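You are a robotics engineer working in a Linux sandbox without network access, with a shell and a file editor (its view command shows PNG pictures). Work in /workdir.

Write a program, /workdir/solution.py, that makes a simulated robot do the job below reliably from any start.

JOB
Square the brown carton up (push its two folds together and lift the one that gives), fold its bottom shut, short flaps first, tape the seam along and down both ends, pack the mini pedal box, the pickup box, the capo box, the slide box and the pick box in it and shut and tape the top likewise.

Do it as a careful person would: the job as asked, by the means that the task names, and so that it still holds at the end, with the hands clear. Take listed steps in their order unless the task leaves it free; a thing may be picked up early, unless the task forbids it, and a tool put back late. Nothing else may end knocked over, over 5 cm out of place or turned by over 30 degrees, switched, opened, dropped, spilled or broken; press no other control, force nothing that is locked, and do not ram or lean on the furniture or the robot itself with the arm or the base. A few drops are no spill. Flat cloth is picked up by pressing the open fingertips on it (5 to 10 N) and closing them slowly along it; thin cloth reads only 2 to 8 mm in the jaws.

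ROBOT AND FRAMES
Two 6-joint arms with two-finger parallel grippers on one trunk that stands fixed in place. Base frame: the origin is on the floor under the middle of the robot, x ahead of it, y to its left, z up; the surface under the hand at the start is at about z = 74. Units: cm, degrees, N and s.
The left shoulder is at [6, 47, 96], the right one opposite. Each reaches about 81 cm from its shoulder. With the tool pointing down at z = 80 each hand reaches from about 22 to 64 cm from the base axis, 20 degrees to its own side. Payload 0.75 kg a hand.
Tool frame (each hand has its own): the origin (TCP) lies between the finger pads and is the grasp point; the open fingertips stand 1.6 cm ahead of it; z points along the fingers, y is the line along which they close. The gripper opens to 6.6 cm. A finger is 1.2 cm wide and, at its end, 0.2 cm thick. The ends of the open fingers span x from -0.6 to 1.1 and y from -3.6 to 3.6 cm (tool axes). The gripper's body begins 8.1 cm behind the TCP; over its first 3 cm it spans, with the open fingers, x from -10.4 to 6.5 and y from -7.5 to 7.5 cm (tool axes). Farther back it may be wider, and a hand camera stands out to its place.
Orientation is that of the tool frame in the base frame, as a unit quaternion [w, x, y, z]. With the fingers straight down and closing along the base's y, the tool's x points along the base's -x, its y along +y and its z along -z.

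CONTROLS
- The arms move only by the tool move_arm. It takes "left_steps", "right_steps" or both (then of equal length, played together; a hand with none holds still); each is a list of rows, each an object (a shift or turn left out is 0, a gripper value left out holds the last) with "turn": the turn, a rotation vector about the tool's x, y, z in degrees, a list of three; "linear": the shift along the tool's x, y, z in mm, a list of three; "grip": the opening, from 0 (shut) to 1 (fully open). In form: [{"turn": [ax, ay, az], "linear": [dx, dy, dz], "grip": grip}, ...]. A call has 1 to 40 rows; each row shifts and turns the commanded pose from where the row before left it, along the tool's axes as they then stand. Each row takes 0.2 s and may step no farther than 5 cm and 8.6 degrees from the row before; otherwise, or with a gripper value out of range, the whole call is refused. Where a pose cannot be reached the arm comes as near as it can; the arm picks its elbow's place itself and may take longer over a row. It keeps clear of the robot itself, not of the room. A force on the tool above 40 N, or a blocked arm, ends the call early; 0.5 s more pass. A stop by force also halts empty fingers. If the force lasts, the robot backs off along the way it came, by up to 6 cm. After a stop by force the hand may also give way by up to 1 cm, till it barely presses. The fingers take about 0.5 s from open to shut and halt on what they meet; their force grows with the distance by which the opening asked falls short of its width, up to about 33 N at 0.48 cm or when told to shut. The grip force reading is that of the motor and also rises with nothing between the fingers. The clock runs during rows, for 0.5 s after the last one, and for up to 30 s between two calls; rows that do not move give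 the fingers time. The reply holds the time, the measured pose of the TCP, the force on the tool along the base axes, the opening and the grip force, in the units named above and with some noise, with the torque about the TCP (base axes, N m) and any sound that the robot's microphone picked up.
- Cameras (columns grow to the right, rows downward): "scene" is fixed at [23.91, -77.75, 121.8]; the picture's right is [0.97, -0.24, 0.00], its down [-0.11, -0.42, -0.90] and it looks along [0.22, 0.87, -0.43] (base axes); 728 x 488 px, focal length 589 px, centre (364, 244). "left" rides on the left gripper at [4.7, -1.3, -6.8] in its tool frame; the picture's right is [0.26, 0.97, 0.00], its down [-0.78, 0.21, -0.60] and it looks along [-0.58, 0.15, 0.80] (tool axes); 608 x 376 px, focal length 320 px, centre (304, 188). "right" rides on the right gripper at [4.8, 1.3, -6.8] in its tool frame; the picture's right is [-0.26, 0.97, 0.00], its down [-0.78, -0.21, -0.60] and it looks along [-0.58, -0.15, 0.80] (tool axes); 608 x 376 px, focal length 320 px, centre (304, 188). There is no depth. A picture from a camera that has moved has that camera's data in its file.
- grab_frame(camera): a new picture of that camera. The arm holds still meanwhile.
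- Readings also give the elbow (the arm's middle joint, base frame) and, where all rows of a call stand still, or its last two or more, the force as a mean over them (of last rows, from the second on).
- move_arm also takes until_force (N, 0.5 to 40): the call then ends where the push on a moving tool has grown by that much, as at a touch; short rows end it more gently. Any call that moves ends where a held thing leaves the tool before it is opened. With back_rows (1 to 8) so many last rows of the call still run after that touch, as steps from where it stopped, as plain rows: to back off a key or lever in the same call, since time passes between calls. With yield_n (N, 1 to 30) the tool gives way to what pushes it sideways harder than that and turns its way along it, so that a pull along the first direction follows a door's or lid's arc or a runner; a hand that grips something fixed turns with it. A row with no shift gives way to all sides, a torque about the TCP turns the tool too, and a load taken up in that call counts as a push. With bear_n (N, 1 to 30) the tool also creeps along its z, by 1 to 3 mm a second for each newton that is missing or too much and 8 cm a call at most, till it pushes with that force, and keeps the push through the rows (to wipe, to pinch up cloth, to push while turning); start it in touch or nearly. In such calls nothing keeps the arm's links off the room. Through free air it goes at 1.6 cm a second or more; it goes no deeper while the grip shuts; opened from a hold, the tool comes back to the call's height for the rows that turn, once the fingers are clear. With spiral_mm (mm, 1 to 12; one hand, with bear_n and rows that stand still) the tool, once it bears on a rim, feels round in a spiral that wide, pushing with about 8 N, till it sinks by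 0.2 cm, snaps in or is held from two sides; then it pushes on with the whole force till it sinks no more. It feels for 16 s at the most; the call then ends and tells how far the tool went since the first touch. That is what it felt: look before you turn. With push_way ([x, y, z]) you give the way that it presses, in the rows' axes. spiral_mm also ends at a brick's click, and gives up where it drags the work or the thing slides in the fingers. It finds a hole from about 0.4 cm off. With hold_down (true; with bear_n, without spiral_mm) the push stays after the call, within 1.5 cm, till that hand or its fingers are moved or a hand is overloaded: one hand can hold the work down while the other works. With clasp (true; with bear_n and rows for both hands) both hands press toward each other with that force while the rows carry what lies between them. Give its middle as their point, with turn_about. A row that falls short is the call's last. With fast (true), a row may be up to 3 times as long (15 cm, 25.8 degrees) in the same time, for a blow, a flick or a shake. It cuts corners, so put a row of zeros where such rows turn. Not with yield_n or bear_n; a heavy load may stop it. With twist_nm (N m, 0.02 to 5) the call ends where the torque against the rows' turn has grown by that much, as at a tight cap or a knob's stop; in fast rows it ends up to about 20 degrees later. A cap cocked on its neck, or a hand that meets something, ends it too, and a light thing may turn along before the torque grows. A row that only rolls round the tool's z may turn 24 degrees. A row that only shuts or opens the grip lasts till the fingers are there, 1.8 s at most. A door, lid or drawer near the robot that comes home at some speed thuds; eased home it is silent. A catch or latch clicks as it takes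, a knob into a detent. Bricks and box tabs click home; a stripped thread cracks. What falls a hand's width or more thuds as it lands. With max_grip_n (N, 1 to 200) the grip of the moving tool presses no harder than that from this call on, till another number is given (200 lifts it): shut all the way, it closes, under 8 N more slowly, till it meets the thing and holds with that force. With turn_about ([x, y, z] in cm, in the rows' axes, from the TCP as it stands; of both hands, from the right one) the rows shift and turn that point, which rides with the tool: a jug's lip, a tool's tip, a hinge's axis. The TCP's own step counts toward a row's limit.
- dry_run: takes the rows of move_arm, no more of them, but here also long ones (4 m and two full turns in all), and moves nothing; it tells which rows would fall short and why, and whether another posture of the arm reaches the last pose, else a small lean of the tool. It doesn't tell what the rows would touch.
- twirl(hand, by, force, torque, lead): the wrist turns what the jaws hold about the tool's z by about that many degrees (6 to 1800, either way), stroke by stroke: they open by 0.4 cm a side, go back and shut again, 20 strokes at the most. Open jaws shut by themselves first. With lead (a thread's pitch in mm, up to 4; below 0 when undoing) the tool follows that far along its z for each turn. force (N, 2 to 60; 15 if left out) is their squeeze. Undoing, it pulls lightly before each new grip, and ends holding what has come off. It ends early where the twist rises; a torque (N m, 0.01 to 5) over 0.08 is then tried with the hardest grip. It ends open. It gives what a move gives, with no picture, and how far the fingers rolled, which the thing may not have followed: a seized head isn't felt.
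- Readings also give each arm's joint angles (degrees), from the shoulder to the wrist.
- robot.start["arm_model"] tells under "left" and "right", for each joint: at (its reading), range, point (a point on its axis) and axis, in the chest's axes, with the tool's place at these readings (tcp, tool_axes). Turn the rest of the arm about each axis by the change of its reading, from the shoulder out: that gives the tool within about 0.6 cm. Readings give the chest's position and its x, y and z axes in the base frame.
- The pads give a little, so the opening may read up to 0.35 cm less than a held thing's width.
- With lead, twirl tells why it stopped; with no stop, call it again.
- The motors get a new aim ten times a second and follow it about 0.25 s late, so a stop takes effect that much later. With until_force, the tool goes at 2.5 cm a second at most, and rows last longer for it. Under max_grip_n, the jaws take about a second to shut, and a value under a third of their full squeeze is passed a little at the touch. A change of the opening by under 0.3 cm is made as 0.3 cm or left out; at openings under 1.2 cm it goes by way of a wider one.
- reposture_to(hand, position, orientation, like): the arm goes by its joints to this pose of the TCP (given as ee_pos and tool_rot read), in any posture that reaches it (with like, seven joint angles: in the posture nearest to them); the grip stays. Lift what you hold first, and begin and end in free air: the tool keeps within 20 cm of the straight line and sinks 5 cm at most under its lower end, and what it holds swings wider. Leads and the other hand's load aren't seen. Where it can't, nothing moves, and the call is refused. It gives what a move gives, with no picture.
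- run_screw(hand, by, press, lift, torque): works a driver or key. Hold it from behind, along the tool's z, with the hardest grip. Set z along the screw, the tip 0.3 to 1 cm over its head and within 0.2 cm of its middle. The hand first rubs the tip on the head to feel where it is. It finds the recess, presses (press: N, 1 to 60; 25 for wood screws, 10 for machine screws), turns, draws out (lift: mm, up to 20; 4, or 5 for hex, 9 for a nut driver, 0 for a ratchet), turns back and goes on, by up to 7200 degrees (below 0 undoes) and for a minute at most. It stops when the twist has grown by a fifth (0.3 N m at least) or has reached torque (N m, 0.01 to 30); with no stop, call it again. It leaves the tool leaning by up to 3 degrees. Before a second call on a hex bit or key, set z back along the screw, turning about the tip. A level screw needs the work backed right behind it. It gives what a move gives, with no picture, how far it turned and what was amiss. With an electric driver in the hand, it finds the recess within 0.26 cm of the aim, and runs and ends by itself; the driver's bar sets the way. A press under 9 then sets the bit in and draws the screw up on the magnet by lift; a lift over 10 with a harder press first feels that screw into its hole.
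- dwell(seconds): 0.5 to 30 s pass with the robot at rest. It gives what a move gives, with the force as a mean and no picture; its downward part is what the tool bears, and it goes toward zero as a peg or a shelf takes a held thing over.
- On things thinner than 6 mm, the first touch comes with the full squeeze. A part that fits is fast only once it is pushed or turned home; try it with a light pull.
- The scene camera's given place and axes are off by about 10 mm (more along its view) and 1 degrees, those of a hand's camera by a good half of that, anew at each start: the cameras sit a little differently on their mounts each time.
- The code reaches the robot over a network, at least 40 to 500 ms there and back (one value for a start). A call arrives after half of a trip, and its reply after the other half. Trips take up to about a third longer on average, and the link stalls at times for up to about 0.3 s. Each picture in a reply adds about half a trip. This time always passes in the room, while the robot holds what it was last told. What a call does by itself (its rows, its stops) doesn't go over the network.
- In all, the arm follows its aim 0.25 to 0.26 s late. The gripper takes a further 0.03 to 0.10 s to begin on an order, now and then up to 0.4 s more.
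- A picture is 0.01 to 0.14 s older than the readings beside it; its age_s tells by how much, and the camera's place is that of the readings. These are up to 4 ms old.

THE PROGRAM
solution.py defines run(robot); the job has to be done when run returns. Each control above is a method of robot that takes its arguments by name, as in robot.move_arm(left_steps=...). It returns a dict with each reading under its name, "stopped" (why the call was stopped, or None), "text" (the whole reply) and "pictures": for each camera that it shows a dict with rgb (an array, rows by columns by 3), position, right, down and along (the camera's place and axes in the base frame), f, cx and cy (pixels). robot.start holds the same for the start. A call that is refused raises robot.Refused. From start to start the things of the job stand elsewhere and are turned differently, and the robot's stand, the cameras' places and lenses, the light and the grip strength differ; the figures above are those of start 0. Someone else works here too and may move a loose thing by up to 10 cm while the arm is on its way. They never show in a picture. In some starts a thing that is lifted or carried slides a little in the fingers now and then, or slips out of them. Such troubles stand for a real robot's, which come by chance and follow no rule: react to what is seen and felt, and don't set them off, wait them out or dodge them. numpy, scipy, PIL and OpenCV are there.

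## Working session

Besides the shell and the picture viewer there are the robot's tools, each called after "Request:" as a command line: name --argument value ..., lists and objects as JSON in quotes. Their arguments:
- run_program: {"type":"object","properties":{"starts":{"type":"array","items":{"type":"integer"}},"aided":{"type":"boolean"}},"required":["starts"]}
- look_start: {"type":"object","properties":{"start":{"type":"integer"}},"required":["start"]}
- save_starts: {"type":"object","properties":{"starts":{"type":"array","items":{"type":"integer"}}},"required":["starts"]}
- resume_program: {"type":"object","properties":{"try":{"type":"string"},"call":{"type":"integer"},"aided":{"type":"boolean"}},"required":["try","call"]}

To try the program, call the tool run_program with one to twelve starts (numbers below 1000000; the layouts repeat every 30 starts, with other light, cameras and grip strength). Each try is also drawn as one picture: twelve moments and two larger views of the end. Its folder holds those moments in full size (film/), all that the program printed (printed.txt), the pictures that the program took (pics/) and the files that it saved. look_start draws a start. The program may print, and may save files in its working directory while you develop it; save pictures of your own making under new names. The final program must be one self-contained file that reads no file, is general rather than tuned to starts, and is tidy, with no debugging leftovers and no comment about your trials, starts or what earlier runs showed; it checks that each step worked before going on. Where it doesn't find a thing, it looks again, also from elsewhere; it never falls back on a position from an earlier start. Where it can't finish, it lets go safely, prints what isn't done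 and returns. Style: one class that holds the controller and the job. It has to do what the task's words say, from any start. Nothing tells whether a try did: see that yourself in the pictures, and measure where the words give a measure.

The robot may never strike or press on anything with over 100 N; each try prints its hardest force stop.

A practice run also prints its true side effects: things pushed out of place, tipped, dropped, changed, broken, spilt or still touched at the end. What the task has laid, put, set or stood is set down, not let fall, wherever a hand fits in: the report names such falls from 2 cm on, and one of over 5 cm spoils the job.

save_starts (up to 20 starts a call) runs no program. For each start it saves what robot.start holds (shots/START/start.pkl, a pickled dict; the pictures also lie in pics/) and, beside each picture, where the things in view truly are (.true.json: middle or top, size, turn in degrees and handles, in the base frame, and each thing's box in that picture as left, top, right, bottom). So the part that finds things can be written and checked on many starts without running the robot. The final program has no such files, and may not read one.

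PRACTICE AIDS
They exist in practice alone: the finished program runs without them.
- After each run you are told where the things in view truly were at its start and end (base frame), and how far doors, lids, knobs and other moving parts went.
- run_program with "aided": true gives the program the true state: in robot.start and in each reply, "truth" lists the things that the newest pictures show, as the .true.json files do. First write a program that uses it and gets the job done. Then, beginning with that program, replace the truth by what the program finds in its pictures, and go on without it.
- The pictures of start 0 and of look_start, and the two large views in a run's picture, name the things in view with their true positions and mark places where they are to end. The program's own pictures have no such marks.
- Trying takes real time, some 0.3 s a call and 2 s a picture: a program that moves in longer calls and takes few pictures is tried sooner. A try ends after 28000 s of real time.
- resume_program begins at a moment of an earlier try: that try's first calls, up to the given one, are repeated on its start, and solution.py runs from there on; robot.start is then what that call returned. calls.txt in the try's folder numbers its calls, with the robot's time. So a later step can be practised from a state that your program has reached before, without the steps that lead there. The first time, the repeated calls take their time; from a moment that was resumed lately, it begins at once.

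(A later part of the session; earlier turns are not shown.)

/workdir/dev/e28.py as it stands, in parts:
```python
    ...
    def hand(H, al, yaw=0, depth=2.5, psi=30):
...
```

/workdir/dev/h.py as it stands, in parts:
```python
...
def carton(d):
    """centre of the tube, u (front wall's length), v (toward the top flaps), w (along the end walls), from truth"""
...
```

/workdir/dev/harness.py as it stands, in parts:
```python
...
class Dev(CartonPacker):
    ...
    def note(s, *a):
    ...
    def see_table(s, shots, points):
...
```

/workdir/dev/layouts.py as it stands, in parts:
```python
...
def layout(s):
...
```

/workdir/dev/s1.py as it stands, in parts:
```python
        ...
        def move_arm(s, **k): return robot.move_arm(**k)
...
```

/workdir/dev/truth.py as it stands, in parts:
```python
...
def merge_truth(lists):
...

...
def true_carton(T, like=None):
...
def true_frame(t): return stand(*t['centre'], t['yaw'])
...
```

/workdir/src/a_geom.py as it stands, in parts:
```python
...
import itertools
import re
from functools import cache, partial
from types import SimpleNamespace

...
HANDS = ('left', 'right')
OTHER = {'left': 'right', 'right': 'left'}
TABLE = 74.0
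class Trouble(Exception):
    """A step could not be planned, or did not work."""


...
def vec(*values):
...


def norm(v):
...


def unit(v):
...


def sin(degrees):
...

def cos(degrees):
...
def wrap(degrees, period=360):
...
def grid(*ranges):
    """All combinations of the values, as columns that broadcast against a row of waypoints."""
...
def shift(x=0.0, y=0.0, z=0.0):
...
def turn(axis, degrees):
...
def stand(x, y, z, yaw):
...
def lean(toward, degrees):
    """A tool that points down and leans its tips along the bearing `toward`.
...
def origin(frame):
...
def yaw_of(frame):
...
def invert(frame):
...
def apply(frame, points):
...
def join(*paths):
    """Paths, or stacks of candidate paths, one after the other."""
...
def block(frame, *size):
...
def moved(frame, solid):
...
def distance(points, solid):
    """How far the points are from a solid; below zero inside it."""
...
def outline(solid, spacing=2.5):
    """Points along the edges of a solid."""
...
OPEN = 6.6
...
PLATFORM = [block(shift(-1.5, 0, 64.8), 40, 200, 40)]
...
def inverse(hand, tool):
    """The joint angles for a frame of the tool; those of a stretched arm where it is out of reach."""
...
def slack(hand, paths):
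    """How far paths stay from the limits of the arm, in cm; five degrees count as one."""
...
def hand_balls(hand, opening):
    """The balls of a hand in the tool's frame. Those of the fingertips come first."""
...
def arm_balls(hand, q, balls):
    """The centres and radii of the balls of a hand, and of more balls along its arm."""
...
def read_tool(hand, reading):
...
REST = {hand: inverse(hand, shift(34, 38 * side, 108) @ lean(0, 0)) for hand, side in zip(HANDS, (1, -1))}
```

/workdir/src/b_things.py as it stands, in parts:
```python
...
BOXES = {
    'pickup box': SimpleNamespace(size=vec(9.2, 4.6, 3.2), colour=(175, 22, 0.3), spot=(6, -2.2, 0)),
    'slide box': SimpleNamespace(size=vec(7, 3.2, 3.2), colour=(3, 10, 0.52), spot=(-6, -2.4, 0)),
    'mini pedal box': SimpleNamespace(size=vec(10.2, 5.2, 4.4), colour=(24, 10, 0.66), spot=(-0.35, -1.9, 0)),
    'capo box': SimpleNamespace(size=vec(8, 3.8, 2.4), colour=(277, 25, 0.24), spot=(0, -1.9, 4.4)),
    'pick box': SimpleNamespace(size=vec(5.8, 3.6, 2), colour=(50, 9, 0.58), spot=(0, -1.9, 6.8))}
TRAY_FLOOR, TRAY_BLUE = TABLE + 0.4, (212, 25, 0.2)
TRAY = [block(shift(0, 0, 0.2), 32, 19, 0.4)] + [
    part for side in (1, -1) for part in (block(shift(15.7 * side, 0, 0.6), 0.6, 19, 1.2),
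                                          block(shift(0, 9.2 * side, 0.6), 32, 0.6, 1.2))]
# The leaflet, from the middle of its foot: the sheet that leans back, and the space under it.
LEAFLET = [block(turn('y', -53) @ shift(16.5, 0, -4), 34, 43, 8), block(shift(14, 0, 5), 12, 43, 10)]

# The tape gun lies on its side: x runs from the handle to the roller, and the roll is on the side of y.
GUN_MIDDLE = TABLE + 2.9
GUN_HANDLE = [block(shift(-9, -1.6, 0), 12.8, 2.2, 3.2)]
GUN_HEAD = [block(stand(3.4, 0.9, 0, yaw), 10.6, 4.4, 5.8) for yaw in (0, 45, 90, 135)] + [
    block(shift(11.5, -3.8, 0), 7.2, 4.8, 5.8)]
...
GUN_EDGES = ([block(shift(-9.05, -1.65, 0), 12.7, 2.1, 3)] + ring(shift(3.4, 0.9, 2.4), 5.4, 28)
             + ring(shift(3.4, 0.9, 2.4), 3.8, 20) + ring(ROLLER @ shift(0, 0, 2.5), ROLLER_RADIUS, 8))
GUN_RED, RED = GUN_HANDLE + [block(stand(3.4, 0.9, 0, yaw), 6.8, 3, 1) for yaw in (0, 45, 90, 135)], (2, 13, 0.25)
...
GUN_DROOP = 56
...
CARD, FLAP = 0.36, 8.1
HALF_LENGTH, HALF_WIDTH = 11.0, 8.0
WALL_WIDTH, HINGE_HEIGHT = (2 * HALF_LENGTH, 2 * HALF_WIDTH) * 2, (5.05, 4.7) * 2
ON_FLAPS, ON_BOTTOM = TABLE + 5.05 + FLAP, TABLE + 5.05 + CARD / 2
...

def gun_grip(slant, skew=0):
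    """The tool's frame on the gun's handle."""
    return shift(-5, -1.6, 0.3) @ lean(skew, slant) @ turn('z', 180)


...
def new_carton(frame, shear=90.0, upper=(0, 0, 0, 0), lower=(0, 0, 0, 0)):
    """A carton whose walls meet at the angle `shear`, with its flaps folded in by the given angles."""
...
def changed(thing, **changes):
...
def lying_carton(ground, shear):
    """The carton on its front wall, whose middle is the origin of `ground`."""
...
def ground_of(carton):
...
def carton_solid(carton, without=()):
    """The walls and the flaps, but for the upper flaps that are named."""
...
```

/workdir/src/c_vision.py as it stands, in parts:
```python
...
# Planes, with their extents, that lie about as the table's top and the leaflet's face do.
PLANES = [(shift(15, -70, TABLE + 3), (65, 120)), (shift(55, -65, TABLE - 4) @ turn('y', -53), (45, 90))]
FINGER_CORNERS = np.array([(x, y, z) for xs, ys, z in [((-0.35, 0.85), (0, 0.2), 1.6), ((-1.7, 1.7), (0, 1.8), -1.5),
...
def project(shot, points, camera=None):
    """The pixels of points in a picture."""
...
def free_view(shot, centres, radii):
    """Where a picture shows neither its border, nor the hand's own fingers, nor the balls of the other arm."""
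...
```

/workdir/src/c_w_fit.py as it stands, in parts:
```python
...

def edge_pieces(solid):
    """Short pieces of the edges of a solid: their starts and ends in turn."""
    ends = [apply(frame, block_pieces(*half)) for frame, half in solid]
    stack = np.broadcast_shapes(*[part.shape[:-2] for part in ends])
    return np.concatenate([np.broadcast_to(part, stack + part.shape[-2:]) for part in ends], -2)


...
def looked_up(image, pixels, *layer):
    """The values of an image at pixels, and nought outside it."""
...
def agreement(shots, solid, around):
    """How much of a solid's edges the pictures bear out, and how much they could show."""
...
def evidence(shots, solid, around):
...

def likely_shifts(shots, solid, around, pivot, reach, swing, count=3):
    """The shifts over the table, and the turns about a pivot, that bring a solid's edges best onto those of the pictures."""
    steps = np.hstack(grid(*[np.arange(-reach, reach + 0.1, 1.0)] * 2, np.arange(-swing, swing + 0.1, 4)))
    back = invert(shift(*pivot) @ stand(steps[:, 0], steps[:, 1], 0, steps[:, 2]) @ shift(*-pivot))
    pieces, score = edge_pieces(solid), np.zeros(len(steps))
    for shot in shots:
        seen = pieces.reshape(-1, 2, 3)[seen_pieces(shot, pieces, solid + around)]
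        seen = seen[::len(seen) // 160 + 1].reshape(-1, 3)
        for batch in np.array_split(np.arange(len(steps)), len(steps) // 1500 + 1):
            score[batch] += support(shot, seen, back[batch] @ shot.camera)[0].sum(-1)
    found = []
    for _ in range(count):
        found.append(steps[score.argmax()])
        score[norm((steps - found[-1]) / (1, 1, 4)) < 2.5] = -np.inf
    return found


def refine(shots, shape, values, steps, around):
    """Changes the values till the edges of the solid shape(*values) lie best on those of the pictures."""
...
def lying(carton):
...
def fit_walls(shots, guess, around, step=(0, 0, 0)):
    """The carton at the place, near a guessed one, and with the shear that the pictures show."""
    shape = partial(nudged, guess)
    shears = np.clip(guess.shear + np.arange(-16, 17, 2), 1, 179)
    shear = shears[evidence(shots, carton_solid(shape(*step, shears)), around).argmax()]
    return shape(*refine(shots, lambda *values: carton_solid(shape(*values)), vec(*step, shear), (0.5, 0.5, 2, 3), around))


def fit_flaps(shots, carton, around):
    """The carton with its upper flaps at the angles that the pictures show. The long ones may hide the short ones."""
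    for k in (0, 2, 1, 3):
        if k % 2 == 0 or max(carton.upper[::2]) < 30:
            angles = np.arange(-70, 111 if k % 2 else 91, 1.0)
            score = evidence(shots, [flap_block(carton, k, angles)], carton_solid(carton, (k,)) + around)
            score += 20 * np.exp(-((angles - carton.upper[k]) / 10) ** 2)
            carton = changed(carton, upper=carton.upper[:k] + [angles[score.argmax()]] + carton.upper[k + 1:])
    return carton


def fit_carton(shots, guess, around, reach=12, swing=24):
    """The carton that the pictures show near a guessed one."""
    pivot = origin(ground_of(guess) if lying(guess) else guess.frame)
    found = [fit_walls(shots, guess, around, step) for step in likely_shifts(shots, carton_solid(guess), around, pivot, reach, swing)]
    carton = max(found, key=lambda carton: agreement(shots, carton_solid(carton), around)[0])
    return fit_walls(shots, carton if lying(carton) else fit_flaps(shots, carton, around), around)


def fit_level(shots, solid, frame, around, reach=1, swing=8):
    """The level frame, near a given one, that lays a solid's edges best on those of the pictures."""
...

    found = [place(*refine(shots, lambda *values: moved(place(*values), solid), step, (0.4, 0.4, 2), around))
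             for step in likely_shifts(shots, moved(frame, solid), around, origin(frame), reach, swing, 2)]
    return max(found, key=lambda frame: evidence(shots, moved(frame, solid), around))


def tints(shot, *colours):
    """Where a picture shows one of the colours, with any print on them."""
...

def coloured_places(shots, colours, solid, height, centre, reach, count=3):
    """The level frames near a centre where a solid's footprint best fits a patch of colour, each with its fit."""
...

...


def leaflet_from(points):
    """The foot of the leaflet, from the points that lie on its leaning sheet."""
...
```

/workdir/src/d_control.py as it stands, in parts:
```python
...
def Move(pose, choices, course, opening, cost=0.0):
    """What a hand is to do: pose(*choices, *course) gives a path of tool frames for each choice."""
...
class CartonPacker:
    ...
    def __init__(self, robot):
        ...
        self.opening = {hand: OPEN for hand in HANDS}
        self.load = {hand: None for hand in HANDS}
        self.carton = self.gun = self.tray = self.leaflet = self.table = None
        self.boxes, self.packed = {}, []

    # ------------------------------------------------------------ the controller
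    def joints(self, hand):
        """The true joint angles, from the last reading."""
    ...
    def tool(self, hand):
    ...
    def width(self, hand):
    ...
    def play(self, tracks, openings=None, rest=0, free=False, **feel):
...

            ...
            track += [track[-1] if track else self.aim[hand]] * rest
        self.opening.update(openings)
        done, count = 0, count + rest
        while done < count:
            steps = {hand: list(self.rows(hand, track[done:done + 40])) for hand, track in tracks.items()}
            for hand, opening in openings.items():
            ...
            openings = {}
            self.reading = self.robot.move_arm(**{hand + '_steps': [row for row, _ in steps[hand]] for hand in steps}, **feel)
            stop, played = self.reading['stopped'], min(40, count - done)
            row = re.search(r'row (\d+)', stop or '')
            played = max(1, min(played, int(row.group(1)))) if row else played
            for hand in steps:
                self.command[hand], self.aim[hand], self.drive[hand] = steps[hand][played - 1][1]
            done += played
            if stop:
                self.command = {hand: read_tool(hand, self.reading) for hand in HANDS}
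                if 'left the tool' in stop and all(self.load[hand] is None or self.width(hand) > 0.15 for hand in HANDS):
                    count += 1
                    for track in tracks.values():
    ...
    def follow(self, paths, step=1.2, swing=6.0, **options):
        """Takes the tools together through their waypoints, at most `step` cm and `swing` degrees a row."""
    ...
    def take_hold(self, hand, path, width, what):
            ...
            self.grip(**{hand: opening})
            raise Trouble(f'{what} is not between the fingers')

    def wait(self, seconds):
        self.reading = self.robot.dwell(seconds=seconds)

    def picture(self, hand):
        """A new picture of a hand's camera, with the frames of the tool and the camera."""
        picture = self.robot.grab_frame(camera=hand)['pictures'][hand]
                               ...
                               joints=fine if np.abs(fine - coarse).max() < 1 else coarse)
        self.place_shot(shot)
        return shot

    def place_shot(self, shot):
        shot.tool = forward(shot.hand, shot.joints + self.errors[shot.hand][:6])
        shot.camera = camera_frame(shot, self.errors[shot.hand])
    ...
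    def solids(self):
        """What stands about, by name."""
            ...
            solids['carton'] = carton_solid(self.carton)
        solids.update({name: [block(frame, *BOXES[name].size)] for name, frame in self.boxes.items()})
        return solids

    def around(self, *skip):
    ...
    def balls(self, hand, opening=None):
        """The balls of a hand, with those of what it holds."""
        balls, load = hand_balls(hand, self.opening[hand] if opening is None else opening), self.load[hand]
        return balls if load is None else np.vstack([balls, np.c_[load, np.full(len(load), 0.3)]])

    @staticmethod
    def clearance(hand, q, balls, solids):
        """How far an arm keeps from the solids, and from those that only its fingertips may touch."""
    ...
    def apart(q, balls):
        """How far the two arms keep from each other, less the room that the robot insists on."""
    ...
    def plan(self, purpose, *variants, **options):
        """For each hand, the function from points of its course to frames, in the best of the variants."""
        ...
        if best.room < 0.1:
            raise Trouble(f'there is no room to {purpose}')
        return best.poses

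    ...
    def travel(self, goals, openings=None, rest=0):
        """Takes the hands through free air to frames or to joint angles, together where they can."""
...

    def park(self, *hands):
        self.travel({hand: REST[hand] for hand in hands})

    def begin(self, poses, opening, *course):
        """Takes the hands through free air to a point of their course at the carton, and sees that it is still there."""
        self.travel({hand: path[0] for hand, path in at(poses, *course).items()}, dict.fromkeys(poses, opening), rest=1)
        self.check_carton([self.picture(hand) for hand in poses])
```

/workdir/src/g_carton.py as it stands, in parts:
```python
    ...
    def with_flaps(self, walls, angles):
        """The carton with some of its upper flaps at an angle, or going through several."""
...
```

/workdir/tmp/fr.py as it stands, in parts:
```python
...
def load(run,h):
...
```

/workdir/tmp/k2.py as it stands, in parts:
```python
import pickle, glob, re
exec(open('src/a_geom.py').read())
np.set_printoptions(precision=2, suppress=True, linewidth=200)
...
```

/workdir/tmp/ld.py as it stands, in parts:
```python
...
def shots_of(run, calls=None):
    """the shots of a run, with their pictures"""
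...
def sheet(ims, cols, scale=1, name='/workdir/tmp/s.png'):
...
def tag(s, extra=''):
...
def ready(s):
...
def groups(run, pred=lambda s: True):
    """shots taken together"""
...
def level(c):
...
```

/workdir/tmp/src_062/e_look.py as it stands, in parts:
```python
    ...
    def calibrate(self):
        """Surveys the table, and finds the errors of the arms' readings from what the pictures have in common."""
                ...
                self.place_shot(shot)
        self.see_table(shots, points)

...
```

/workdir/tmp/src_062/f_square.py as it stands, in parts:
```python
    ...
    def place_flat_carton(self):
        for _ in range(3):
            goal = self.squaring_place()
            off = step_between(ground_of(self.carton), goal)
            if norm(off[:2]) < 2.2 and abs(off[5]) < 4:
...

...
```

```bash
cd /workdir; cp -r src tmp/src_065; python3 - <<'E'
p='/workdir/src/b_things.py'; s=open(p).read()
a=s.index('# The leaflet, from'); b=s.index('# The tape gun lies')
s=s[:a]+'''# The leaflet, from the middle of its foot: the sheet that leans back, the space under it, and the sheet's edges.
SHEET = turn('y', -60) @ shift(15.2)
LEAFLET = [block(SHEET @ shift(0, 0, -4), 31.4, 43, 8), block(shift(13, 0, 5), 12, 43, 10)]
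LEAFLET_EDGES = [block(SHEET, 30.4, 42, 0)]

'''+s[b:]
open(p,'w').write(s)
p='/workdir/src/c_vision.py'; s=open(p).read()
s=s.replace("turn('y', -53), (45, 90))","turn('y', -55), (45, 90))"); open(p,'w').write(s)
p='/workdir/src/c_w_fit.py'; s=open(p).read()
s=s.replace('''def likely_shifts(''','''def likeness(shots, solid, around):
    """The share of a solid's edges that the pictures bear out: about a third if it is there."""
    borne, shown = agreement(shots, solid, around)
    return borne / (shown + 100)


def likely_shifts(''')
s=s[:s.index('def leaflet_from')]+'''def find_coloured(shots, colours, patch, edges, top, guess, reach, around):
    """The level frame of a thing within reach of a guessed one, or None.

    It is told by a patch of colour, `top` above the frame, and by its edges.
    """
    best, found = 0, None
    for place, fit in coloured_places(shots, colours, patch, guess[2, 3] + top, origin(guess), reach):
        if fit > 0.22 and distance(origin(place)[None], around)[0] > 0:
            frame = fit_level(shots, edges, place @ shift(0, 0, -top), around)
            like = likeness(shots, moved(frame, edges), around)
            if like > 0.13 and fit + 2 * like > best:
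                best, found = fit + 2 * like, frame
    return found


def find_box(shots, name, guess, reach, around):
    solid = box_solid(name)
    frame = find_coloured(shots, [BOXES[name].colour], solid, solid, BOXES[name].size[2] / 2, guess, reach, around)
    return None if frame is None else frame @ turn('z', 180 * (frame[:2, 0] @ guess[:2, 0] < 0))


def find_gun(shots, guess, reach, around):
    return find_coloured(shots, [RED], GUN_RED, GUN_EDGES, 2, guess, reach, around)


def find_tray(shots, guess):
    return find_coloured(shots, [TRAY_BLUE] + [kind.colour for kind in BOXES.values()], TRAY, TRAY, 1, guess, 16, [])


def find_leaflet(shots, points):
    """The leaflet's foot: roughly from the points that lie on its sheet, and then from the sheet's edges."""
    points = points[(points[:, 2] > TABLE + 5) & (points[:, 2] < TABLE + 27) & (norm(points[:, :2] - (65, -10)) < 55)]
    if len(points) < 15:
        return None
    x, yaw = grid(np.arange(35, 85, 0.5), np.arange(-30, 31.0))
    feet = (turn('z', yaw) @ shift(x, 0, TABLE))[:, 0]
    on_sheet = np.abs(apply(invert(feet @ SHEET), points)[..., 2]) < 0.5
    best = on_sheet.sum(1).argmax()
    foot = feet[best] @ shift(0, np.median(apply(invert(feet[best]), points[on_sheet[best]])[:, 1]))
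    feet = foot @ shift(0, np.arange(-16, 16, 0.25))
    foot = fit_level(shots, LEAFLET_EDGES, feet[evidence(shots, moved(feet, LEAFLET_EDGES), []).argmax()], [], 1, 4)
    return foot if on_sheet[best].sum() >= 15 else None


def table_edge(shots, lines, length):
    """Which of these frames lies along an edge of the table with its y; the first if the pictures show none."""
    score = evidence(shots, [block(lines, 0, length, 0)], PLATFORM)
    return origin(lines[score.argmax() if score.max() > 25 else 0])


def taped_cells(shots, carton):
    """For places up one end, along the seam and down the other end: 1 if taped, -1 if bare, 0 if not seen."""
    top, end = HINGE_HEIGHT[0] + CARD / 2, HALF_LENGTH + CARD
    places = carton.frame @ join(shift(end, 0, top - vec(3.2, 1.3)) @ turn('y', 90), shift(np.arange(10, -11, -2.0), 0, top),
                                 shift(-end, 0, top - vec(1.3, 3.2)) @ turn('y', -90))
    along, across = grid((-0.3, 0, 0.3), (-4.2, -3.6, -1.3, -0.8, 0.8, 1.3, 3.6, 4.2))
    points, strip = apply(places, np.c_[along, across, 0 * along]), np.abs(across[:, 0]) < 2
    warmer, weight = np.zeros((2, len(places)))
    for shot in shots:
        light, pixels = np.log(cv2.blur(shot.rgb, (3, 3)).astype(np.float32) + 5), project(shot, points)
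        warmth = looked_up(light[..., 0] - light[..., 2], pixels)
        facing = (unit(origin(shot.camera) - origin(places)) * places[:, :3, 2]).sum(1)
        seen = looked_up(shot.free, pixels).all(1) * np.maximum(facing - 0.2, 0)
        warmer, weight = warmer + seen * (np.median(warmth[:, strip], 1) - np.median(warmth[:, ~strip], 1)), weight + seen
    return np.sign(warmer - 0.2 * weight)
'''
open(p,'w').write(s)
p='/workdir/src/b_things.py'; s=open(p).read()
s=s.replace('''def gun_grip(''','''def box_solid(name):
    return [block(np.eye(4), *BOXES[name].size)]


def gun_grip(''')
open(p,'w').write(s)
E
cat > tmp/t_close.py <<'E'
exec(open('/workdir/tmp/ld.py').read())
exec(open('/workdir/dev/layouts.py').read())
rng=np.random.default_rng(0)
def err(f,t,per=360):
    if f is None: return 'NONE'
    d=origin(f)-origin(t); return '(%.1f,%.1f,%.1f)'%(d[0],d[1],wrap(yaw_of(f)-yaw_of(t),per))
for run in sys.argv[1:]:
    out=[]; w=layout(int(run)%30)
    for s in shots_of('065_start'+run,['lookgun','gun','gun2','pickup','slide','pedal','capo','pick']):
        ready(s); T=merge_truth([s.truth]); d=shift(*rng.uniform(-6,6,2))
        if 'gun' in s.step:
            t=s.state['gun']; f=find_gun([s],d@t,11,[]); out.append(f'{s.step[:2]}{err(f,t)}'+('%.2f'%likeness([s],moved(f,GUN_EDGES),[]) if f is not None else ''))
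        else:
            n=[n for n in BOXES if n.split()[-2]==s.step][0]
            if n not in s.state['boxes']: continue
            t=true_frame(T[n]) if n in T else s.state['boxes'][n]; f=find_box([s],n,d@t,11,[]); out.append(f'{s.step[:5]}{s.hand[0]}{err(f,t,180)}'+('%.2f'%likeness([s],moved(f,box_solid(n)),[]) if f is not None else ''))
        s.edges=None
    print(run,*out,flush=True)
    for g in groups('065_start'+run,lambda s: s.step in('look','flip') ):
        if len(g)<2: continue
        for s in g: ready(s)
        t=true_carton(merge_truth([s.truth for s in g]), g[0].state['carton'])
        if t.upper[0]>45: c=fit_walls(g,level(t),[]); print('    tape',g[0].call,round(t.upper[0]),''.join('. #'[int(v)+1] for v in taped_cells(g,c))+'|')
E
export OMP_NUM_THREADS=1; python3 tmp/t_close.py 50 48 56 44 > tmp/o1.txt 2>&1 & python3 tmp/t_close.py 33 52 38 > tmp/o2.txt 2>&1; wait; cat tmp/o1.txt tmp/o2.txt
```

```text
50 lo(0.3,0.4,1.1)0.38 guNONE pickul(-0.2,0.0,0.0)0.34 pickur(2.4,0.2,0.2)0.26 slidel(-0.2,-0.0,0.0)0.32 slider(-0.1,0.1,3.6)0.22 pedall(-0.2,-0.0,0.1)0.39 pedalrNONE capol(0.0,-1.8,0.8)0.16 capor(-0.3,0.1,-0.3)0.37 pickl(-0.3,0.0,0.6)0.39 pickr(-0.1,0.2,-0.5)0.33 lo(0.7,0.3,-0.4)0.38 gu(0.1,0.1,0.5)0.27
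    tape 192 90   ...######..  |
    tape 197 90 ##...##      .#|
    tape 208 90 ##...######...#|
    tape 533 90   ###########  |
48 lo(1.3,0.7,1.7)0.32 gu(1.2,0.7,0.6)0.32
    tape 193 53 #............  |
    tape 198 53 #......##...  #|
    tape 209 53   ...........##|
    tape 213 53    .......     |
    tape 224 53 #............##|
56 lo(0.3,0.2,0.2)0.36 gu(0.3,-0.2,0.2)0.32
    tape 193 53   ...........  |
    tape 198 53 ...........   #|
    tape 209 53 ..............#|
44 lo(-0.3,0.4,0.8)0.41 gu(-0.3,0.3,0.5)0.36
33 lo(-0.3,-0.3,7.2)0.26 gu(1.2,-1.3,-1.0)0.26 pickul(0.4,-0.8,-1.3)0.38 pickur(4.7,-0.7,-4.1)0.14 slidel(0.7,-1.0,-1.5)0.37 slider(-0.0,-0.6,-1.3)0.32 pedall(-1.8,-1.2,-0.9)0.19
    tape 189 90 #############  |
    tape 194 90 #########     #|
    tape 205 90 ##########...##|
52 lo(-0.0,0.1,0.1)0.36 gu(-16.2,-4.3,179.8)0.19 pickul(-0.3,-0.3,-1.1)0.37 pickur(3.4,-0.2,-0.1)0.19 slidel(-0.3,-0.3,-0.8)0.34 slider(-0.5,-0.2,-1.3)0.32 pedall(-0.3,-0.4,-0.2)0.39 pedalr(-0.4,-0.3,-0.1)0.43 capol(-0.3,-0.3,-0.8)0.36 capor(-0.3,0.6,-4.0)0.17 pickl(-0.3,-0.2,-0.2)0.33 pickr(-0.5,-0.2,-0.6)0.38
    tape 200 90   ##########.  |
    tape 205 90 ##########...##|
    tape 216 90 ############.##|
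38 lo(0.4,0.4,0.4)0.40 gu(0.2,-0.4,0.0)0.35
    tape 192 53 .............  |
    tape 197 53 .......#..    #|
    tape 208 53 ..............#|
```

```bash
cd /workdir; python3 - <<'E'
exec(open('/workdir/tmp/ld.py').read())
ims=[]
for run,calls in (('50',[282,338,354]),('33',['pickup','pedal']),('52',['gun'])):
    S=shots_of('065_start'+run,calls)
    if run=='33': S=[S[1],S[-1]]
    for s in S:
        ready(s); im=tag(s); 
        if 'gun' in s.step: m=tints(s,RED)
        else: m=tints(s,BOXES[[n for n in BOXES if n.split()[-2]==s.step][0]].colour)
        cs,_=cv2.findContours(m,cv2.RETR_LIST,cv2.CHAIN_APPROX_NONE); cv2.drawContours(im,cs,-1,(0,255,0),1); ims.append(im)
sheet(ims,3,.7)
E
```

```text
(no output)
```

View /workdir/tmp/s.png

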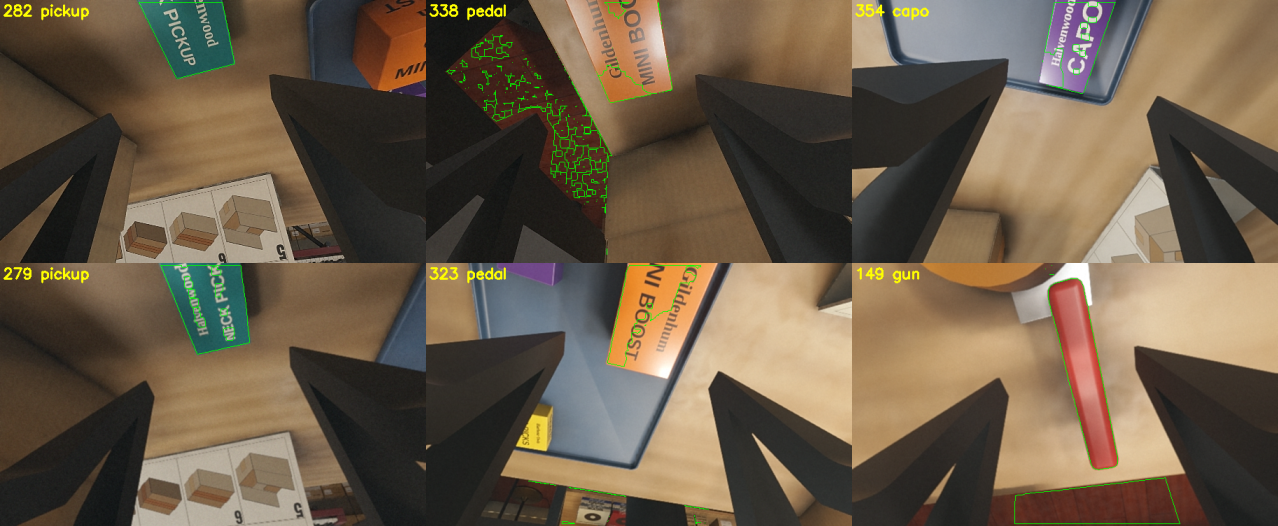

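```bash
cd /workdir; python3 - <<'E'
p='/workdir/src/c_w_fit.py'; s=open(p).read()
a=s.index('def likely_shifts'); b=s.index('    back = invert(shift(*pivot)')
s=s[:a]+'''def likely_shifts(shots, solid, around, pivot, reach, swing, step=1.0):
    """The shifts over the table, and the turns about a pivot, that bring a solid's edges best onto those of the pictures."""
    steps = np.hstack(grid(*[np.arange(-reach, reach + 0.1, step)] * 2, np.arange(-swing, swing + 0.1, 4 * step)))
'''+s[b:]
s=s.replace("    for _ in range(count):\n        found.append(steps[score.argmax()])\n        score[norm((steps - found[-1]) / (1, 1, 4)) < 2.5] = -np.inf",
"    for _ in range(3):\n        found.append(steps[score.argmax()])\n        score[norm((steps - found[-1]) / (1, 1, 4)) < 2.5 * step] = -np.inf")
s=s.replace("def fit_level(shots, solid, frame, around, reach=1, swing=8):","def fit_level(shots, solid, frame, around):")
s=s.replace("step, (0.4, 0.4, 2), around))\n             for step in likely_shifts(shots, moved(frame, solid), around, origin(frame), reach, swing, 2)]","step, (0.2, 0.2, 1), around))\n             for step in likely_shifts(shots, moved(frame, solid), around, origin(frame), 2, 10, 0.33)]")
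s=s.replace(".argmax()], [], 1, 4)",".argmax()], [])")
a=s.index('def coloured_places'); b=s.index('def find_box')
s=s[:a]+'''def colour_share(shots, colours, points):
    """For each point, the share of the pictures showing it that have one of the colours there."""
    votes, views = np.zeros((2,) + points.shape[:-1])
    for shot in shots:
        pixels = project(shot, points)
        votes, views = votes + looked_up(tints(shot, *colours), pixels), views + looked_up(shot.free, pixels)
    return (votes / np.maximum(views, 1)).astype(np.float32)


def raster(half):
    return np.stack(np.meshgrid(*[np.arange(-half, half + 0.1, 0.5)] * 2, [0], indexing='ij'), -1)[:, :, 0]


def coloured_places(shots, colours, patch, centre, reach):
    """The level frames within reach of a centre where the footprint of a solid best fits a patch of colour."""
    places, window = raster(reach + 16) + centre, raster(int(norm(outline(patch)).max()) + 3)
    share, yaws, fits = colour_share(shots, colours, places), np.arange(0, 360, 8), []
    for yaw in yaws:
        gap = distance(window, moved(turn('z', yaw), patch))
        inside, about = gap <= 0, (gap > 0.6) & (gap < 2)
        fits.append(cv2.filter2D(share, -1, inside / inside.sum() - about / about.sum())[32:-32, 32:-32])
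    best, yaw, places, found = np.max(fits, 0), yaws[np.argmax(fits, 0)], places[32:-32, 32:-32], []
    while len(found) < 3 and best.max() > 0.15:
        at = np.unravel_index(best.argmax(), best.shape)
        found.append(stand(*places[at], yaw[at]))
        best[norm(places - places[at]) < 4] = 0
    return found


def find_coloured(shots, colours, patch, edges, top, guess, reach, around):
    """The level frame of a thing at a guessed one or within reach of it, or None.

    It is told by its edges, and by a patch of colour that lies `top` above its frame.
    """
    places = coloured_places(shots, colours, patch, origin(guess @ shift(0, 0, top)), reach) if reach else []
    inside, best, found = raster(16)[distance(raster(16), patch) <= 0] + vec(0, 0, top), 0, None
    for start in [guess] + [place @ shift(0, 0, -top) for place in places]:
        frame = fit_level(shots, edges, start, around)
        like, colour = likeness(shots, moved(frame, edges), around), colour_share(shots, colours, apply(frame, inside)).mean()
        if like > 0.18 and colour > 0.12 and like + colour / 4 > best and distance(origin(frame)[None], around)[0] > 0:
            best, found = like + colour / 4, frame
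    return found


'''+s[b:]
s=s.replace("TRAY, TRAY, 1, guess, 16, [])","TRAY, TRAY, 1, guess, 16, [])")
open(p,'w').write(s)
E
sed -i 's/d=shift(\*rng.uniform(-6,6,2))/R=11*(s.step=="lookgun"); d=shift(*rng.uniform(-1,1,2)*(6 if R else .6))/; s/d@t,11,/d@t,R,/g' tmp/t_close.py; sed -i '/for g in groups/,$d' tmp/t_close.py
export OMP_NUM_THREADS=1; python3 tmp/t_close.py 50 48 56 44 > tmp/o1.txt 2>&1 & python3 tmp/t_close.py 33 52 38 > tmp/o2.txt 2>&1; wait; cat tmp/o1.txt tmp/o2.txt
```

```text
50 lo(0.3,0.4,1.2)0.38 gu(0.1,-0.0,-0.2)0.31 pickul(-0.3,0.0,0.3)0.35 pickur(-0.2,0.2,-0.6)0.43 slidel(0.1,-2.7,1.4)0.24 slider(-0.2,0.2,-0.7)0.35 pedall(-0.2,-0.2,0.2)0.40 pedalr(-0.2,0.2,-0.2)0.35 capol(-0.1,-0.2,0.8)0.29 capor(-0.2,0.1,0.4)0.36 pickl(-0.2,0.1,0.0)0.41 pickr(-0.1,0.2,-0.1)0.35 lo(0.7,0.3,-0.4)0.38 gu(0.1,0.0,0.0)0.29
48 lo(1.3,0.7,1.9)0.32 gu(1.1,0.7,0.3)0.32
56 lo(0.3,0.2,0.3)0.36 gu(0.3,-0.2,0.4)0.33
44 lo(-0.3,0.4,0.7)0.41 gu(-0.3,0.3,0.6)0.36
33 lo(-0.4,0.1,0.8)0.37 gu(-0.6,-0.9,-0.4)0.39 pickul(0.4,-0.9,-1.2)0.38 pickur(-0.1,-0.5,-1.7)0.39 slidel(0.7,-1.0,-1.2)0.38 slider(-0.0,-0.6,-1.3)0.34 pedall(0.5,-1.2,-0.9)0.42
52 lo(-0.1,0.2,-0.1)0.37 gu(-0.3,-0.4,0.2)0.32 pickul(-0.3,-0.2,-0.5)0.38 pickur(-0.5,-0.1,-0.9)0.39 slidel(-0.3,-0.2,-0.8)0.35 slider(-0.6,-0.2,0.4)0.32 pedall(-0.3,-0.3,-0.3)0.39 pedalr(-0.5,-0.2,-0.8)0.42 capol(-0.3,-0.2,-0.6)0.36 capor(-0.4,-0.2,-0.2)0.39 pickl(-0.3,-0.2,-0.8)0.34 pickr(-0.5,-0.2,-0.1)0.38
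38 lo(0.4,0.4,0.4)0.41 gu(0.2,-0.4,0.2)0.35
```

```bash
cd /workdir; python3 - <<'E'
def sub(p, *pairs):
    s=open(p).read()
    for a,b in pairs:
        assert a in s, (p, a)
        s=s.replace(a,b)
    open(p,'w').write(s)
sub('src/a_geom.py', ('''    """A step could not be planned, or did not work."""
''','''    """A step did not work."""


class NoRoom(Trouble):
    """A step cannot be done as things stand."""
'''), ('import re\n','import re\nfrom contextlib import suppress\n'))
sub('src/d_control.py',
('''        self.load = {hand: None for hand in HANDS}
        self.carton = self.gun = self.tray = self.leaflet = self.table = None
        self.boxes, self.packed = {}, []
''','''        # The hand that holds something; and of what it carries the names, the outline, and how to put it back.
        self.holder = self.load = None
        self.carton = self.gun = self.tray = self.leaflet = self.table = None
        self.gun_home = self.gun_in_hand = self.doubted = None
        self.boxes, self.taped, self.trials = {}, False, 0
'''),
('''        self.opening.update(openings)
''','''        self.opening.update(openings)
        if openings.get(self.holder):
            self.holder = self.load = None
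'''),
('''            self.reading = self.robot.move_arm(**{hand + '_steps': [row for row, _ in steps[hand]] for hand in steps}, **feel)
''','''            try:
                self.reading = self.robot.move_arm(**{hand + '_steps': [row for row, _ in steps[hand]] for hand in steps}, **feel)
            except self.robot.Refused as refusal:
                raise Trouble(f'a move was refused: {refusal}') from refusal
'''),
('''            if stop:
                self.command = {hand: read_tool(hand, self.reading) for hand in HANDS}
                if 'left the tool' in stop and all(self.load[hand] is None or self.width(hand) > 0.15 for hand in HANDS):
''','''            if self.holder and self.width(self.holder) < 0.1:
                stop, self.holder, self.load = f'what the {self.holder} hand held has slipped out', None, None
            if stop:
                self.command = {hand: read_tool(hand, self.reading) for hand in HANDS}
                if 'left the tool' in stop:
'''),
('''            raise Trouble(f'{what} is not between the fingers')
''','''            raise Trouble(f'{what} is not between the fingers')
        self.holder = hand

    def carry(self, names, solid, put_back):
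        """Takes note of a thing that goes with the holding hand, given in the tool's frame."""
        self.load = SimpleNamespace(names=names, points=outline(solid, 4), put_back=put_back)
'''),
('''        self.place_shot(shot)
        return shot
''','''        self.place_shot(shot)
        other = OTHER[hand]
        shot.free, shot.edges = free_view(shot, *arm_balls(other, self.joints(other), hand_balls(other, self.width(other)))), None
        return shot
'''),
('''        solids.update({name: [block(frame, *BOXES[name].size)] for name, frame in self.boxes.items()})
        return solids
''','''        solids.update({name: moved(frame, box_solid(name)) for name, frame in self.boxes.items()})
        return {name: solid for name, solid in solids.items() if not self.load or name not in self.load.names}

    @property
    def packed(self):
        """The boxes that are in the carton."""
        return [name for name, frame in self.boxes.items() if self.carton.lower[0] == 90
                and (np.abs(origin(invert(self.carton.frame) @ frame)) < (HALF_LENGTH, HALF_WIDTH, 9)).all()]
'''),
('''        balls, load = hand_balls(hand, self.opening[hand] if opening is None else opening), self.load[hand]
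        return balls if load is None else np.vstack([balls, np.c_[load, np.full(len(load), 0.3)]])
''','''        balls = hand_balls(hand, self.opening[hand] if opening is None else opening)
        if self.load and hand == self.holder:
            return np.vstack([balls, np.c_[self.load.points, np.full(len(self.load.points), 0.3)]])
        return balls
'''),
("raise Trouble(f'there is no room to {purpose}')","raise NoRoom(f'there is no room to {purpose}')"),
('''

    def park(self, *hands):
        self.travel({hand: REST[hand] for hand in hands})
''','''
    def park(self, *hands):
        self.travel({hand: REST[hand] for hand in hands})

    def back_off(self, hand):
        """Draws a hand straight away from whatever it is near."""
        def room(paths):
            q, balls = {**self.aim, hand: inverse(hand, paths)}, {each: self.balls(each) for each in HANDS}
            return np.minimum(self.clearance(hand, q[hand], balls[hand], [self.around()]), self.apart(q, balls))

        back, aside, bearing, up = (column * vec(0.1, 0.3, 0.6, 1) for column in grid((0, 4, 10), (0, 4), range(0, 360, 45), (0, 4, 10)))
        paths = shift(aside * cos(bearing[:, -1:]), aside * sin(bearing[:, -1:]), up) @ self.tool(hand) @ shift(0, 0, -back)
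        score = np.minimum(room(paths), 4).sum(1) + 20 * np.minimum(slack(hand, paths), 0) - (back + 2 * aside + up)[:, -1] / 40
        self.follow({hand: paths[score.argmax()]}, step=1.5, free=True)
'''))
s=open('src/e_look.py').read()
s=s[:s.index("        self.see_table(shots, points)")]+'''        return shots, points

    def survey(self):
        """Finds everything on the table."""
        shots, points = self.calibrate()
        x, yaw = grid(np.arange(15, 34, 0.25), np.arange(-2, 2.1, 0.5))
        y, _ = grid(np.arange(-100, -45, 0.25), np.arange(-2, 2.1, 0.5))
        self.table = SimpleNamespace(near=table_edge(shots, stand(x, -15, TABLE, yaw)[:, 0], 90)[0],
                                     right=table_edge(shots, stand(45, y, TABLE, 90 + _)[:, 0], 36)[1])
        self.leaflet = find_leaflet(shots, points)
        self.gun = stand(42, -55, GUN_MIDDLE, 0)
        self.look_at_gun(shots)
        for name, kind in BOXES.items():
            self.boxes[name] = shift(45, 20, TRAY_FLOOR + kind.size[2] / 2)
        self.carton = lying_carton(stand(38, -16, TABLE, -90), 2)
        self.tray = find_tray(shots, shift(48, 20, TABLE))
        for name in BOXES:
            self.look_at_box(name, shots)
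        self.carton = self.search('the carton', partial(self.find_carton, reach=24, swing=32), self.carton.frame, shots)

    def look_at(self, place, hands, span=40, slants=(25, 40), faces=None, unlike=()):
        """Pictures of a place, from poses near to where the hands are.

        `faces` gives for each hand the normal of a face that it is to see; `unlike` are pictures not to take again.
        """
        moves = {}
        for hand in hands:
            def pose(bearing, slant, roll, reach, mount=self.mount[hand]):
                camera = shift(*place) @ lean(bearing, slant) @ turn('z', roll) @ turn('x', -7) @ shift(0, 0, -reach)
                return camera @ invert(mount)

            choices = grid(range(0, 360, 20), slants, range(0, 360, 30), (span, 1.2 * span))
            tools = pose(*choices)
            eyes = origin(tools @ self.mount[hand])
            cost = norm(inverse(hand, tools) - self.aim[hand]) / 200 + choices[3] / span
            cost += sum(np.maximum(1 - norm(eyes - origin(shot.camera)) / 20, 0) for shot in unlike)
            cost += 2 * (1 - unit(eyes - place) @ faces[hand]) if faces else 0
            moves[hand] = Move(pose, choices, (), OPEN, cost)
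        poses = self.plan('look', moves)
        self.travel({hand: poses[hand]()[0] for hand in hands}, dict.fromkeys(hands, OPEN), rest=1)
        return [self.picture(hand) for hand in hands]

    def search(self, what, find, guess, shots=(), first=HANDS, **view):
        """What `find` makes of the pictures at hand, or of new ones: of a guessed place, and then of the whole table."""
        found = find(shots) if shots else None
        shots, free = [], [hand for hand in HANDS if hand != self.holder]
        looks = [(origin(guess), [hand for hand in first if hand in free])] + [
            (place, [hand]) for place in (origin(guess), vec(38, -18, TABLE), vec(42, 12, TABLE), vec(42, -50, TABLE)) for hand in free]
        for place, hands in looks:
            if found is not None:
                break
            with suppress(NoRoom):
                shots = shots + self.look_at(place, hands, unlike=shots, **view)
                found = find(shots)
        if found is None:
            raise Trouble(f'{what} is not to be found')
        return found

    def carton_guesses(self, reach, swing):
        """What may have become of the carton, the likeliest first, with how far to search about each."""
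        carton = self.carton
        yield carton, reach, swing
        shut = 90 in (carton.lower[0], carton.upper[0])
        if lying(carton) and not shut:
            for shear in (2, 30, 60, 90):
                yield lying_carton(ground_of(carton), shear), reach, swing
        x, y, _ = origin(carton.frame)
        ends = dict(upper=[0] * 4, lower=[90] * 4) if shut and not self.packed else dict(upper=carton.upper, lower=carton.lower)
        yield new_carton(stand(x, y, ON_BOTTOM if shut else ON_FLAPS, 0), **ends), 20, 90
        yield changed(lying_carton(stand(x, y, TABLE, -90), 90), **ends), 20, 90
        if shut and not self.packed:
            yield new_carton(stand(x, y, ON_FLAPS, -30), upper=[90] * 4), 20, 90

    def find_carton(self, shots, reach=12, swing=24):
        around = self.around('carton', *self.packed)
        for guess, *extent in self.carton_guesses(reach, swing):
            carton = fit_carton(shots, guess, around, *extent)
            self.note('carton', carton, shots)
            if likeness(shots, carton_solid(carton), around) > 0.2:
                return carton
        return None

    def look_at_carton(self):
        self.place_carton(self.search('the carton', self.find_carton, self.carton.frame))

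    def place_carton(self, carton):
        """Takes note of the carton's new state; the packed boxes have gone along with it."""
        for name in self.packed:
            self.boxes[name] = carton.frame @ invert(self.carton.frame) @ self.boxes[name]
        self.carton = carton

    def check_carton(self, shots):
        """Sees that pictures from close by agree with the carton's place, unless a good look has already settled that doubt."""
        if self.doubted is not None and norm(origin(self.doubted) - origin(self.carton.frame)) < 0.7:
            return
        shots, around = [halved(shot) for shot in shots], self.around('carton')
        pivot = origin(ground_of(self.carton) if lying(self.carton) else self.carton.frame)
        steps = [vec(0, 0, 0)] + likely_shifts(shots, carton_solid(self.carton), around, pivot, 11, 8)
        found = [fit_walls(shots, self.carton, around, step) for step in steps]
        borne, shown = np.array([agreement(shots, carton_solid(carton), around) for carton in found]).T
        away = np.array([norm(origin(carton.frame) - origin(self.carton.frame)) > 1.3 for carton in found])
        self.note('check', borne, shown, away * 1)
        if shown[0] > 150 and (borne * ~away).max() < max(0.1 * shown[0], 0.7 * (borne * away).max()):
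            self.doubted = self.carton.frame
            raise Trouble('the carton seems to have moved')

    def look_at_tape(self):
        """Sees whether the tape runs up one end, along the seam and down the other end."""
        shots, self.taped = [], False
        for _ in range(3):
            end, up = self.carton.frame[:3, 0], vec(0, 0, 1)
            shots += self.look_at(origin(self.carton.frame) + 3 * up, HANDS, slants=(30, 42, 54), unlike=shots,
                                  faces={'left': unit(up - end), 'right': unit(up + end)})
            self.place_carton(self.search('the carton', self.find_carton, self.carton.frame, shots))
            cells = taped_cells(shots, self.carton)
            self.note('cells', ''.join('. #'[int(cell) + 1] for cell in cells) + '|')
            if cells.all():
                break
        self.taped = cells.min() >= 0 and cells[:2].any() and cells[-2:].any()
        self.carton = self.with_flaps((0, 2), 90 if (cells[2:-2] > 0).sum() > 3 else 53)

    def look_at_gun(self, shots=()):
        def find(shots):
            return find_gun(shots, self.gun, 45, self.around('gun', 'handle'))

        self.gun = self.search('the tape gun', find, self.gun, shots, ('right',), span=36, slants=(10, 25))
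        self.note('gun')

    def look_at_held_gun(self):
        """Shows the gun to the left camera, to find how it sits in the fingers."""
        def show(x, y, z, bearing, pitch):
            return stand(x, y, z, bearing) @ turn('y', pitch) @ invert(self.gun_in_hand)

        choices = grid((38, 44), (-30, -38), (103, 110), (0, 20, 40), (10, 30))
        show = self.plan('show the tape gun', {'right': Move(show, choices, (), 2.2, choices[2] / 20 - choices[1] / 40)})['right']
        self.travel({'right': show()[0]}, rest=1)
        gun, shots = self.tool('right') @ self.gun_in_hand, [self.picture('right')]
        for _ in range(3):
            shots += self.look_at(origin(gun @ shift(4)), ('left',), 32, (25, 40, 55), {'left': gun[:3, :3] @ vec(0, 0.6, 0.8)}, shots)
            grip = find_grip(shots, self.tool('right'))
            if grip is not None:
                self.gun_in_hand = invert(grip)
                self.carry(self.load.names, moved(self.gun_in_hand, GUN_HEAD + GUN_HANDLE), self.load.put_back)
                self.note('grip', shots)
                return
        raise Trouble('the tape gun does not sit well in the fingers')

    def find_box(self, shots, name, reach):
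        """A box within reach of where it was: on the tray, on the table or in the carton."""
        around, height = self.around(name, 'tray'), BOXES[name].size[2] / 2
        frame = find_box(shots, name, self.boxes[name], reach, around)
        if frame is None and reach:
            frame = find_box(shots, name, shift(0, 0, TRAY_FLOOR + height - self.boxes[name][2, 3]) @ self.boxes[name], reach, around)
        if frame is None:
            return None
        drop = np.arange(0, frame[2, 3] + 1 - TABLE, 0.02)
        under = self.around(name, *[other for other in BOXES if name not in self.packed or other not in self.packed])
        floor = frame[2, 3] + 0.6 - drop[np.argmax(distance(origin(shift(0, 0, 0.6 - drop) @ frame), under) < 0)]
        return fit_level(shots, box_solid(name), shift(0, 0, floor + height - frame[2, 3]) @ frame, around)

    def look_at_box(self, name, shots=()):
        first = ('left' if self.boxes[name][1, 3] > -8 else 'right',)
        self.boxes[name] = self.search(f'the {name}', partial(self.find_box, name=name, reach=55), self.boxes[name],
                                       shots, first, span=34, slants=(0, 12, 25))
        self.note('box', name)
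'''
open('src/e_look.py','w').write(s)
sub('src/c_w_fit.py', ('''def edge_pieces(solid):''','''def halved(shot):
    """A picture at half its size."""
    return changed(shot, rgb=cv2.resize(shot.rgb, None, fx=0.5, fy=0.5, interpolation=cv2.INTER_AREA), edges=None,
                   free=np.pad(shot.free[2:-2:2, 2:-2:2], 1), focal=shot.focal / 2, centre=shot.centre / 2 - 0.25)


def edge_pieces(solid):'''),
("        if k % 2 == 0 or max(carton.upper[::2]) < 30:","        if max(carton.upper[::2]) < (30 if k % 2 else 90):"),
("np.arange(-70, 111 if k % 2 else 91, 1.0)","np.arange(-70, 111 if k % 2 else 90, 1.0)"),
("The long ones may hide the short ones.\"\"\"","\n\n    The long ones may hide the short ones, and taped ones stay shut.\n    \"\"\""),
("pictures show. \n","pictures show.\n"),
("def fit_carton(shots, guess, around, reach=12, swing=24):","def fit_carton(shots, guess, around, reach=12, swing=24):"),
('''def find_tray(''','''def find_grip(shots, tool):
    """The tool's frame on the gun that it holds, or None."""
    def grip(x, y, z, slant, skew):
        return shift(x, y, z) @ gun_grip(GUN_DROOP + slant, skew)

    def edges(*values):
        return moved(tool @ invert(grip(*values)), GUN_EDGES)

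    tried = np.hstack(grid(np.arange(-4, 4.1, 0.5), (0,), np.arange(-2.5, 2.6, 0.5), np.arange(-16, 17, 2), (0,)))
    values = refine(shots, edges, tried[evidence(shots, edges(*tried.T), []).argmax()], (0.3, 0.15, 0.3, 1.5, 0.8), [])
    return grip(*values) if likeness(shots, edges(*values), []) > 0.15 else None


def find_tray('''),
("TRAY, TRAY, 1, guess, 16, [])","TRAY, TRAY, 1, guess, 28, [])"))
E
```

```text
(no output)
```

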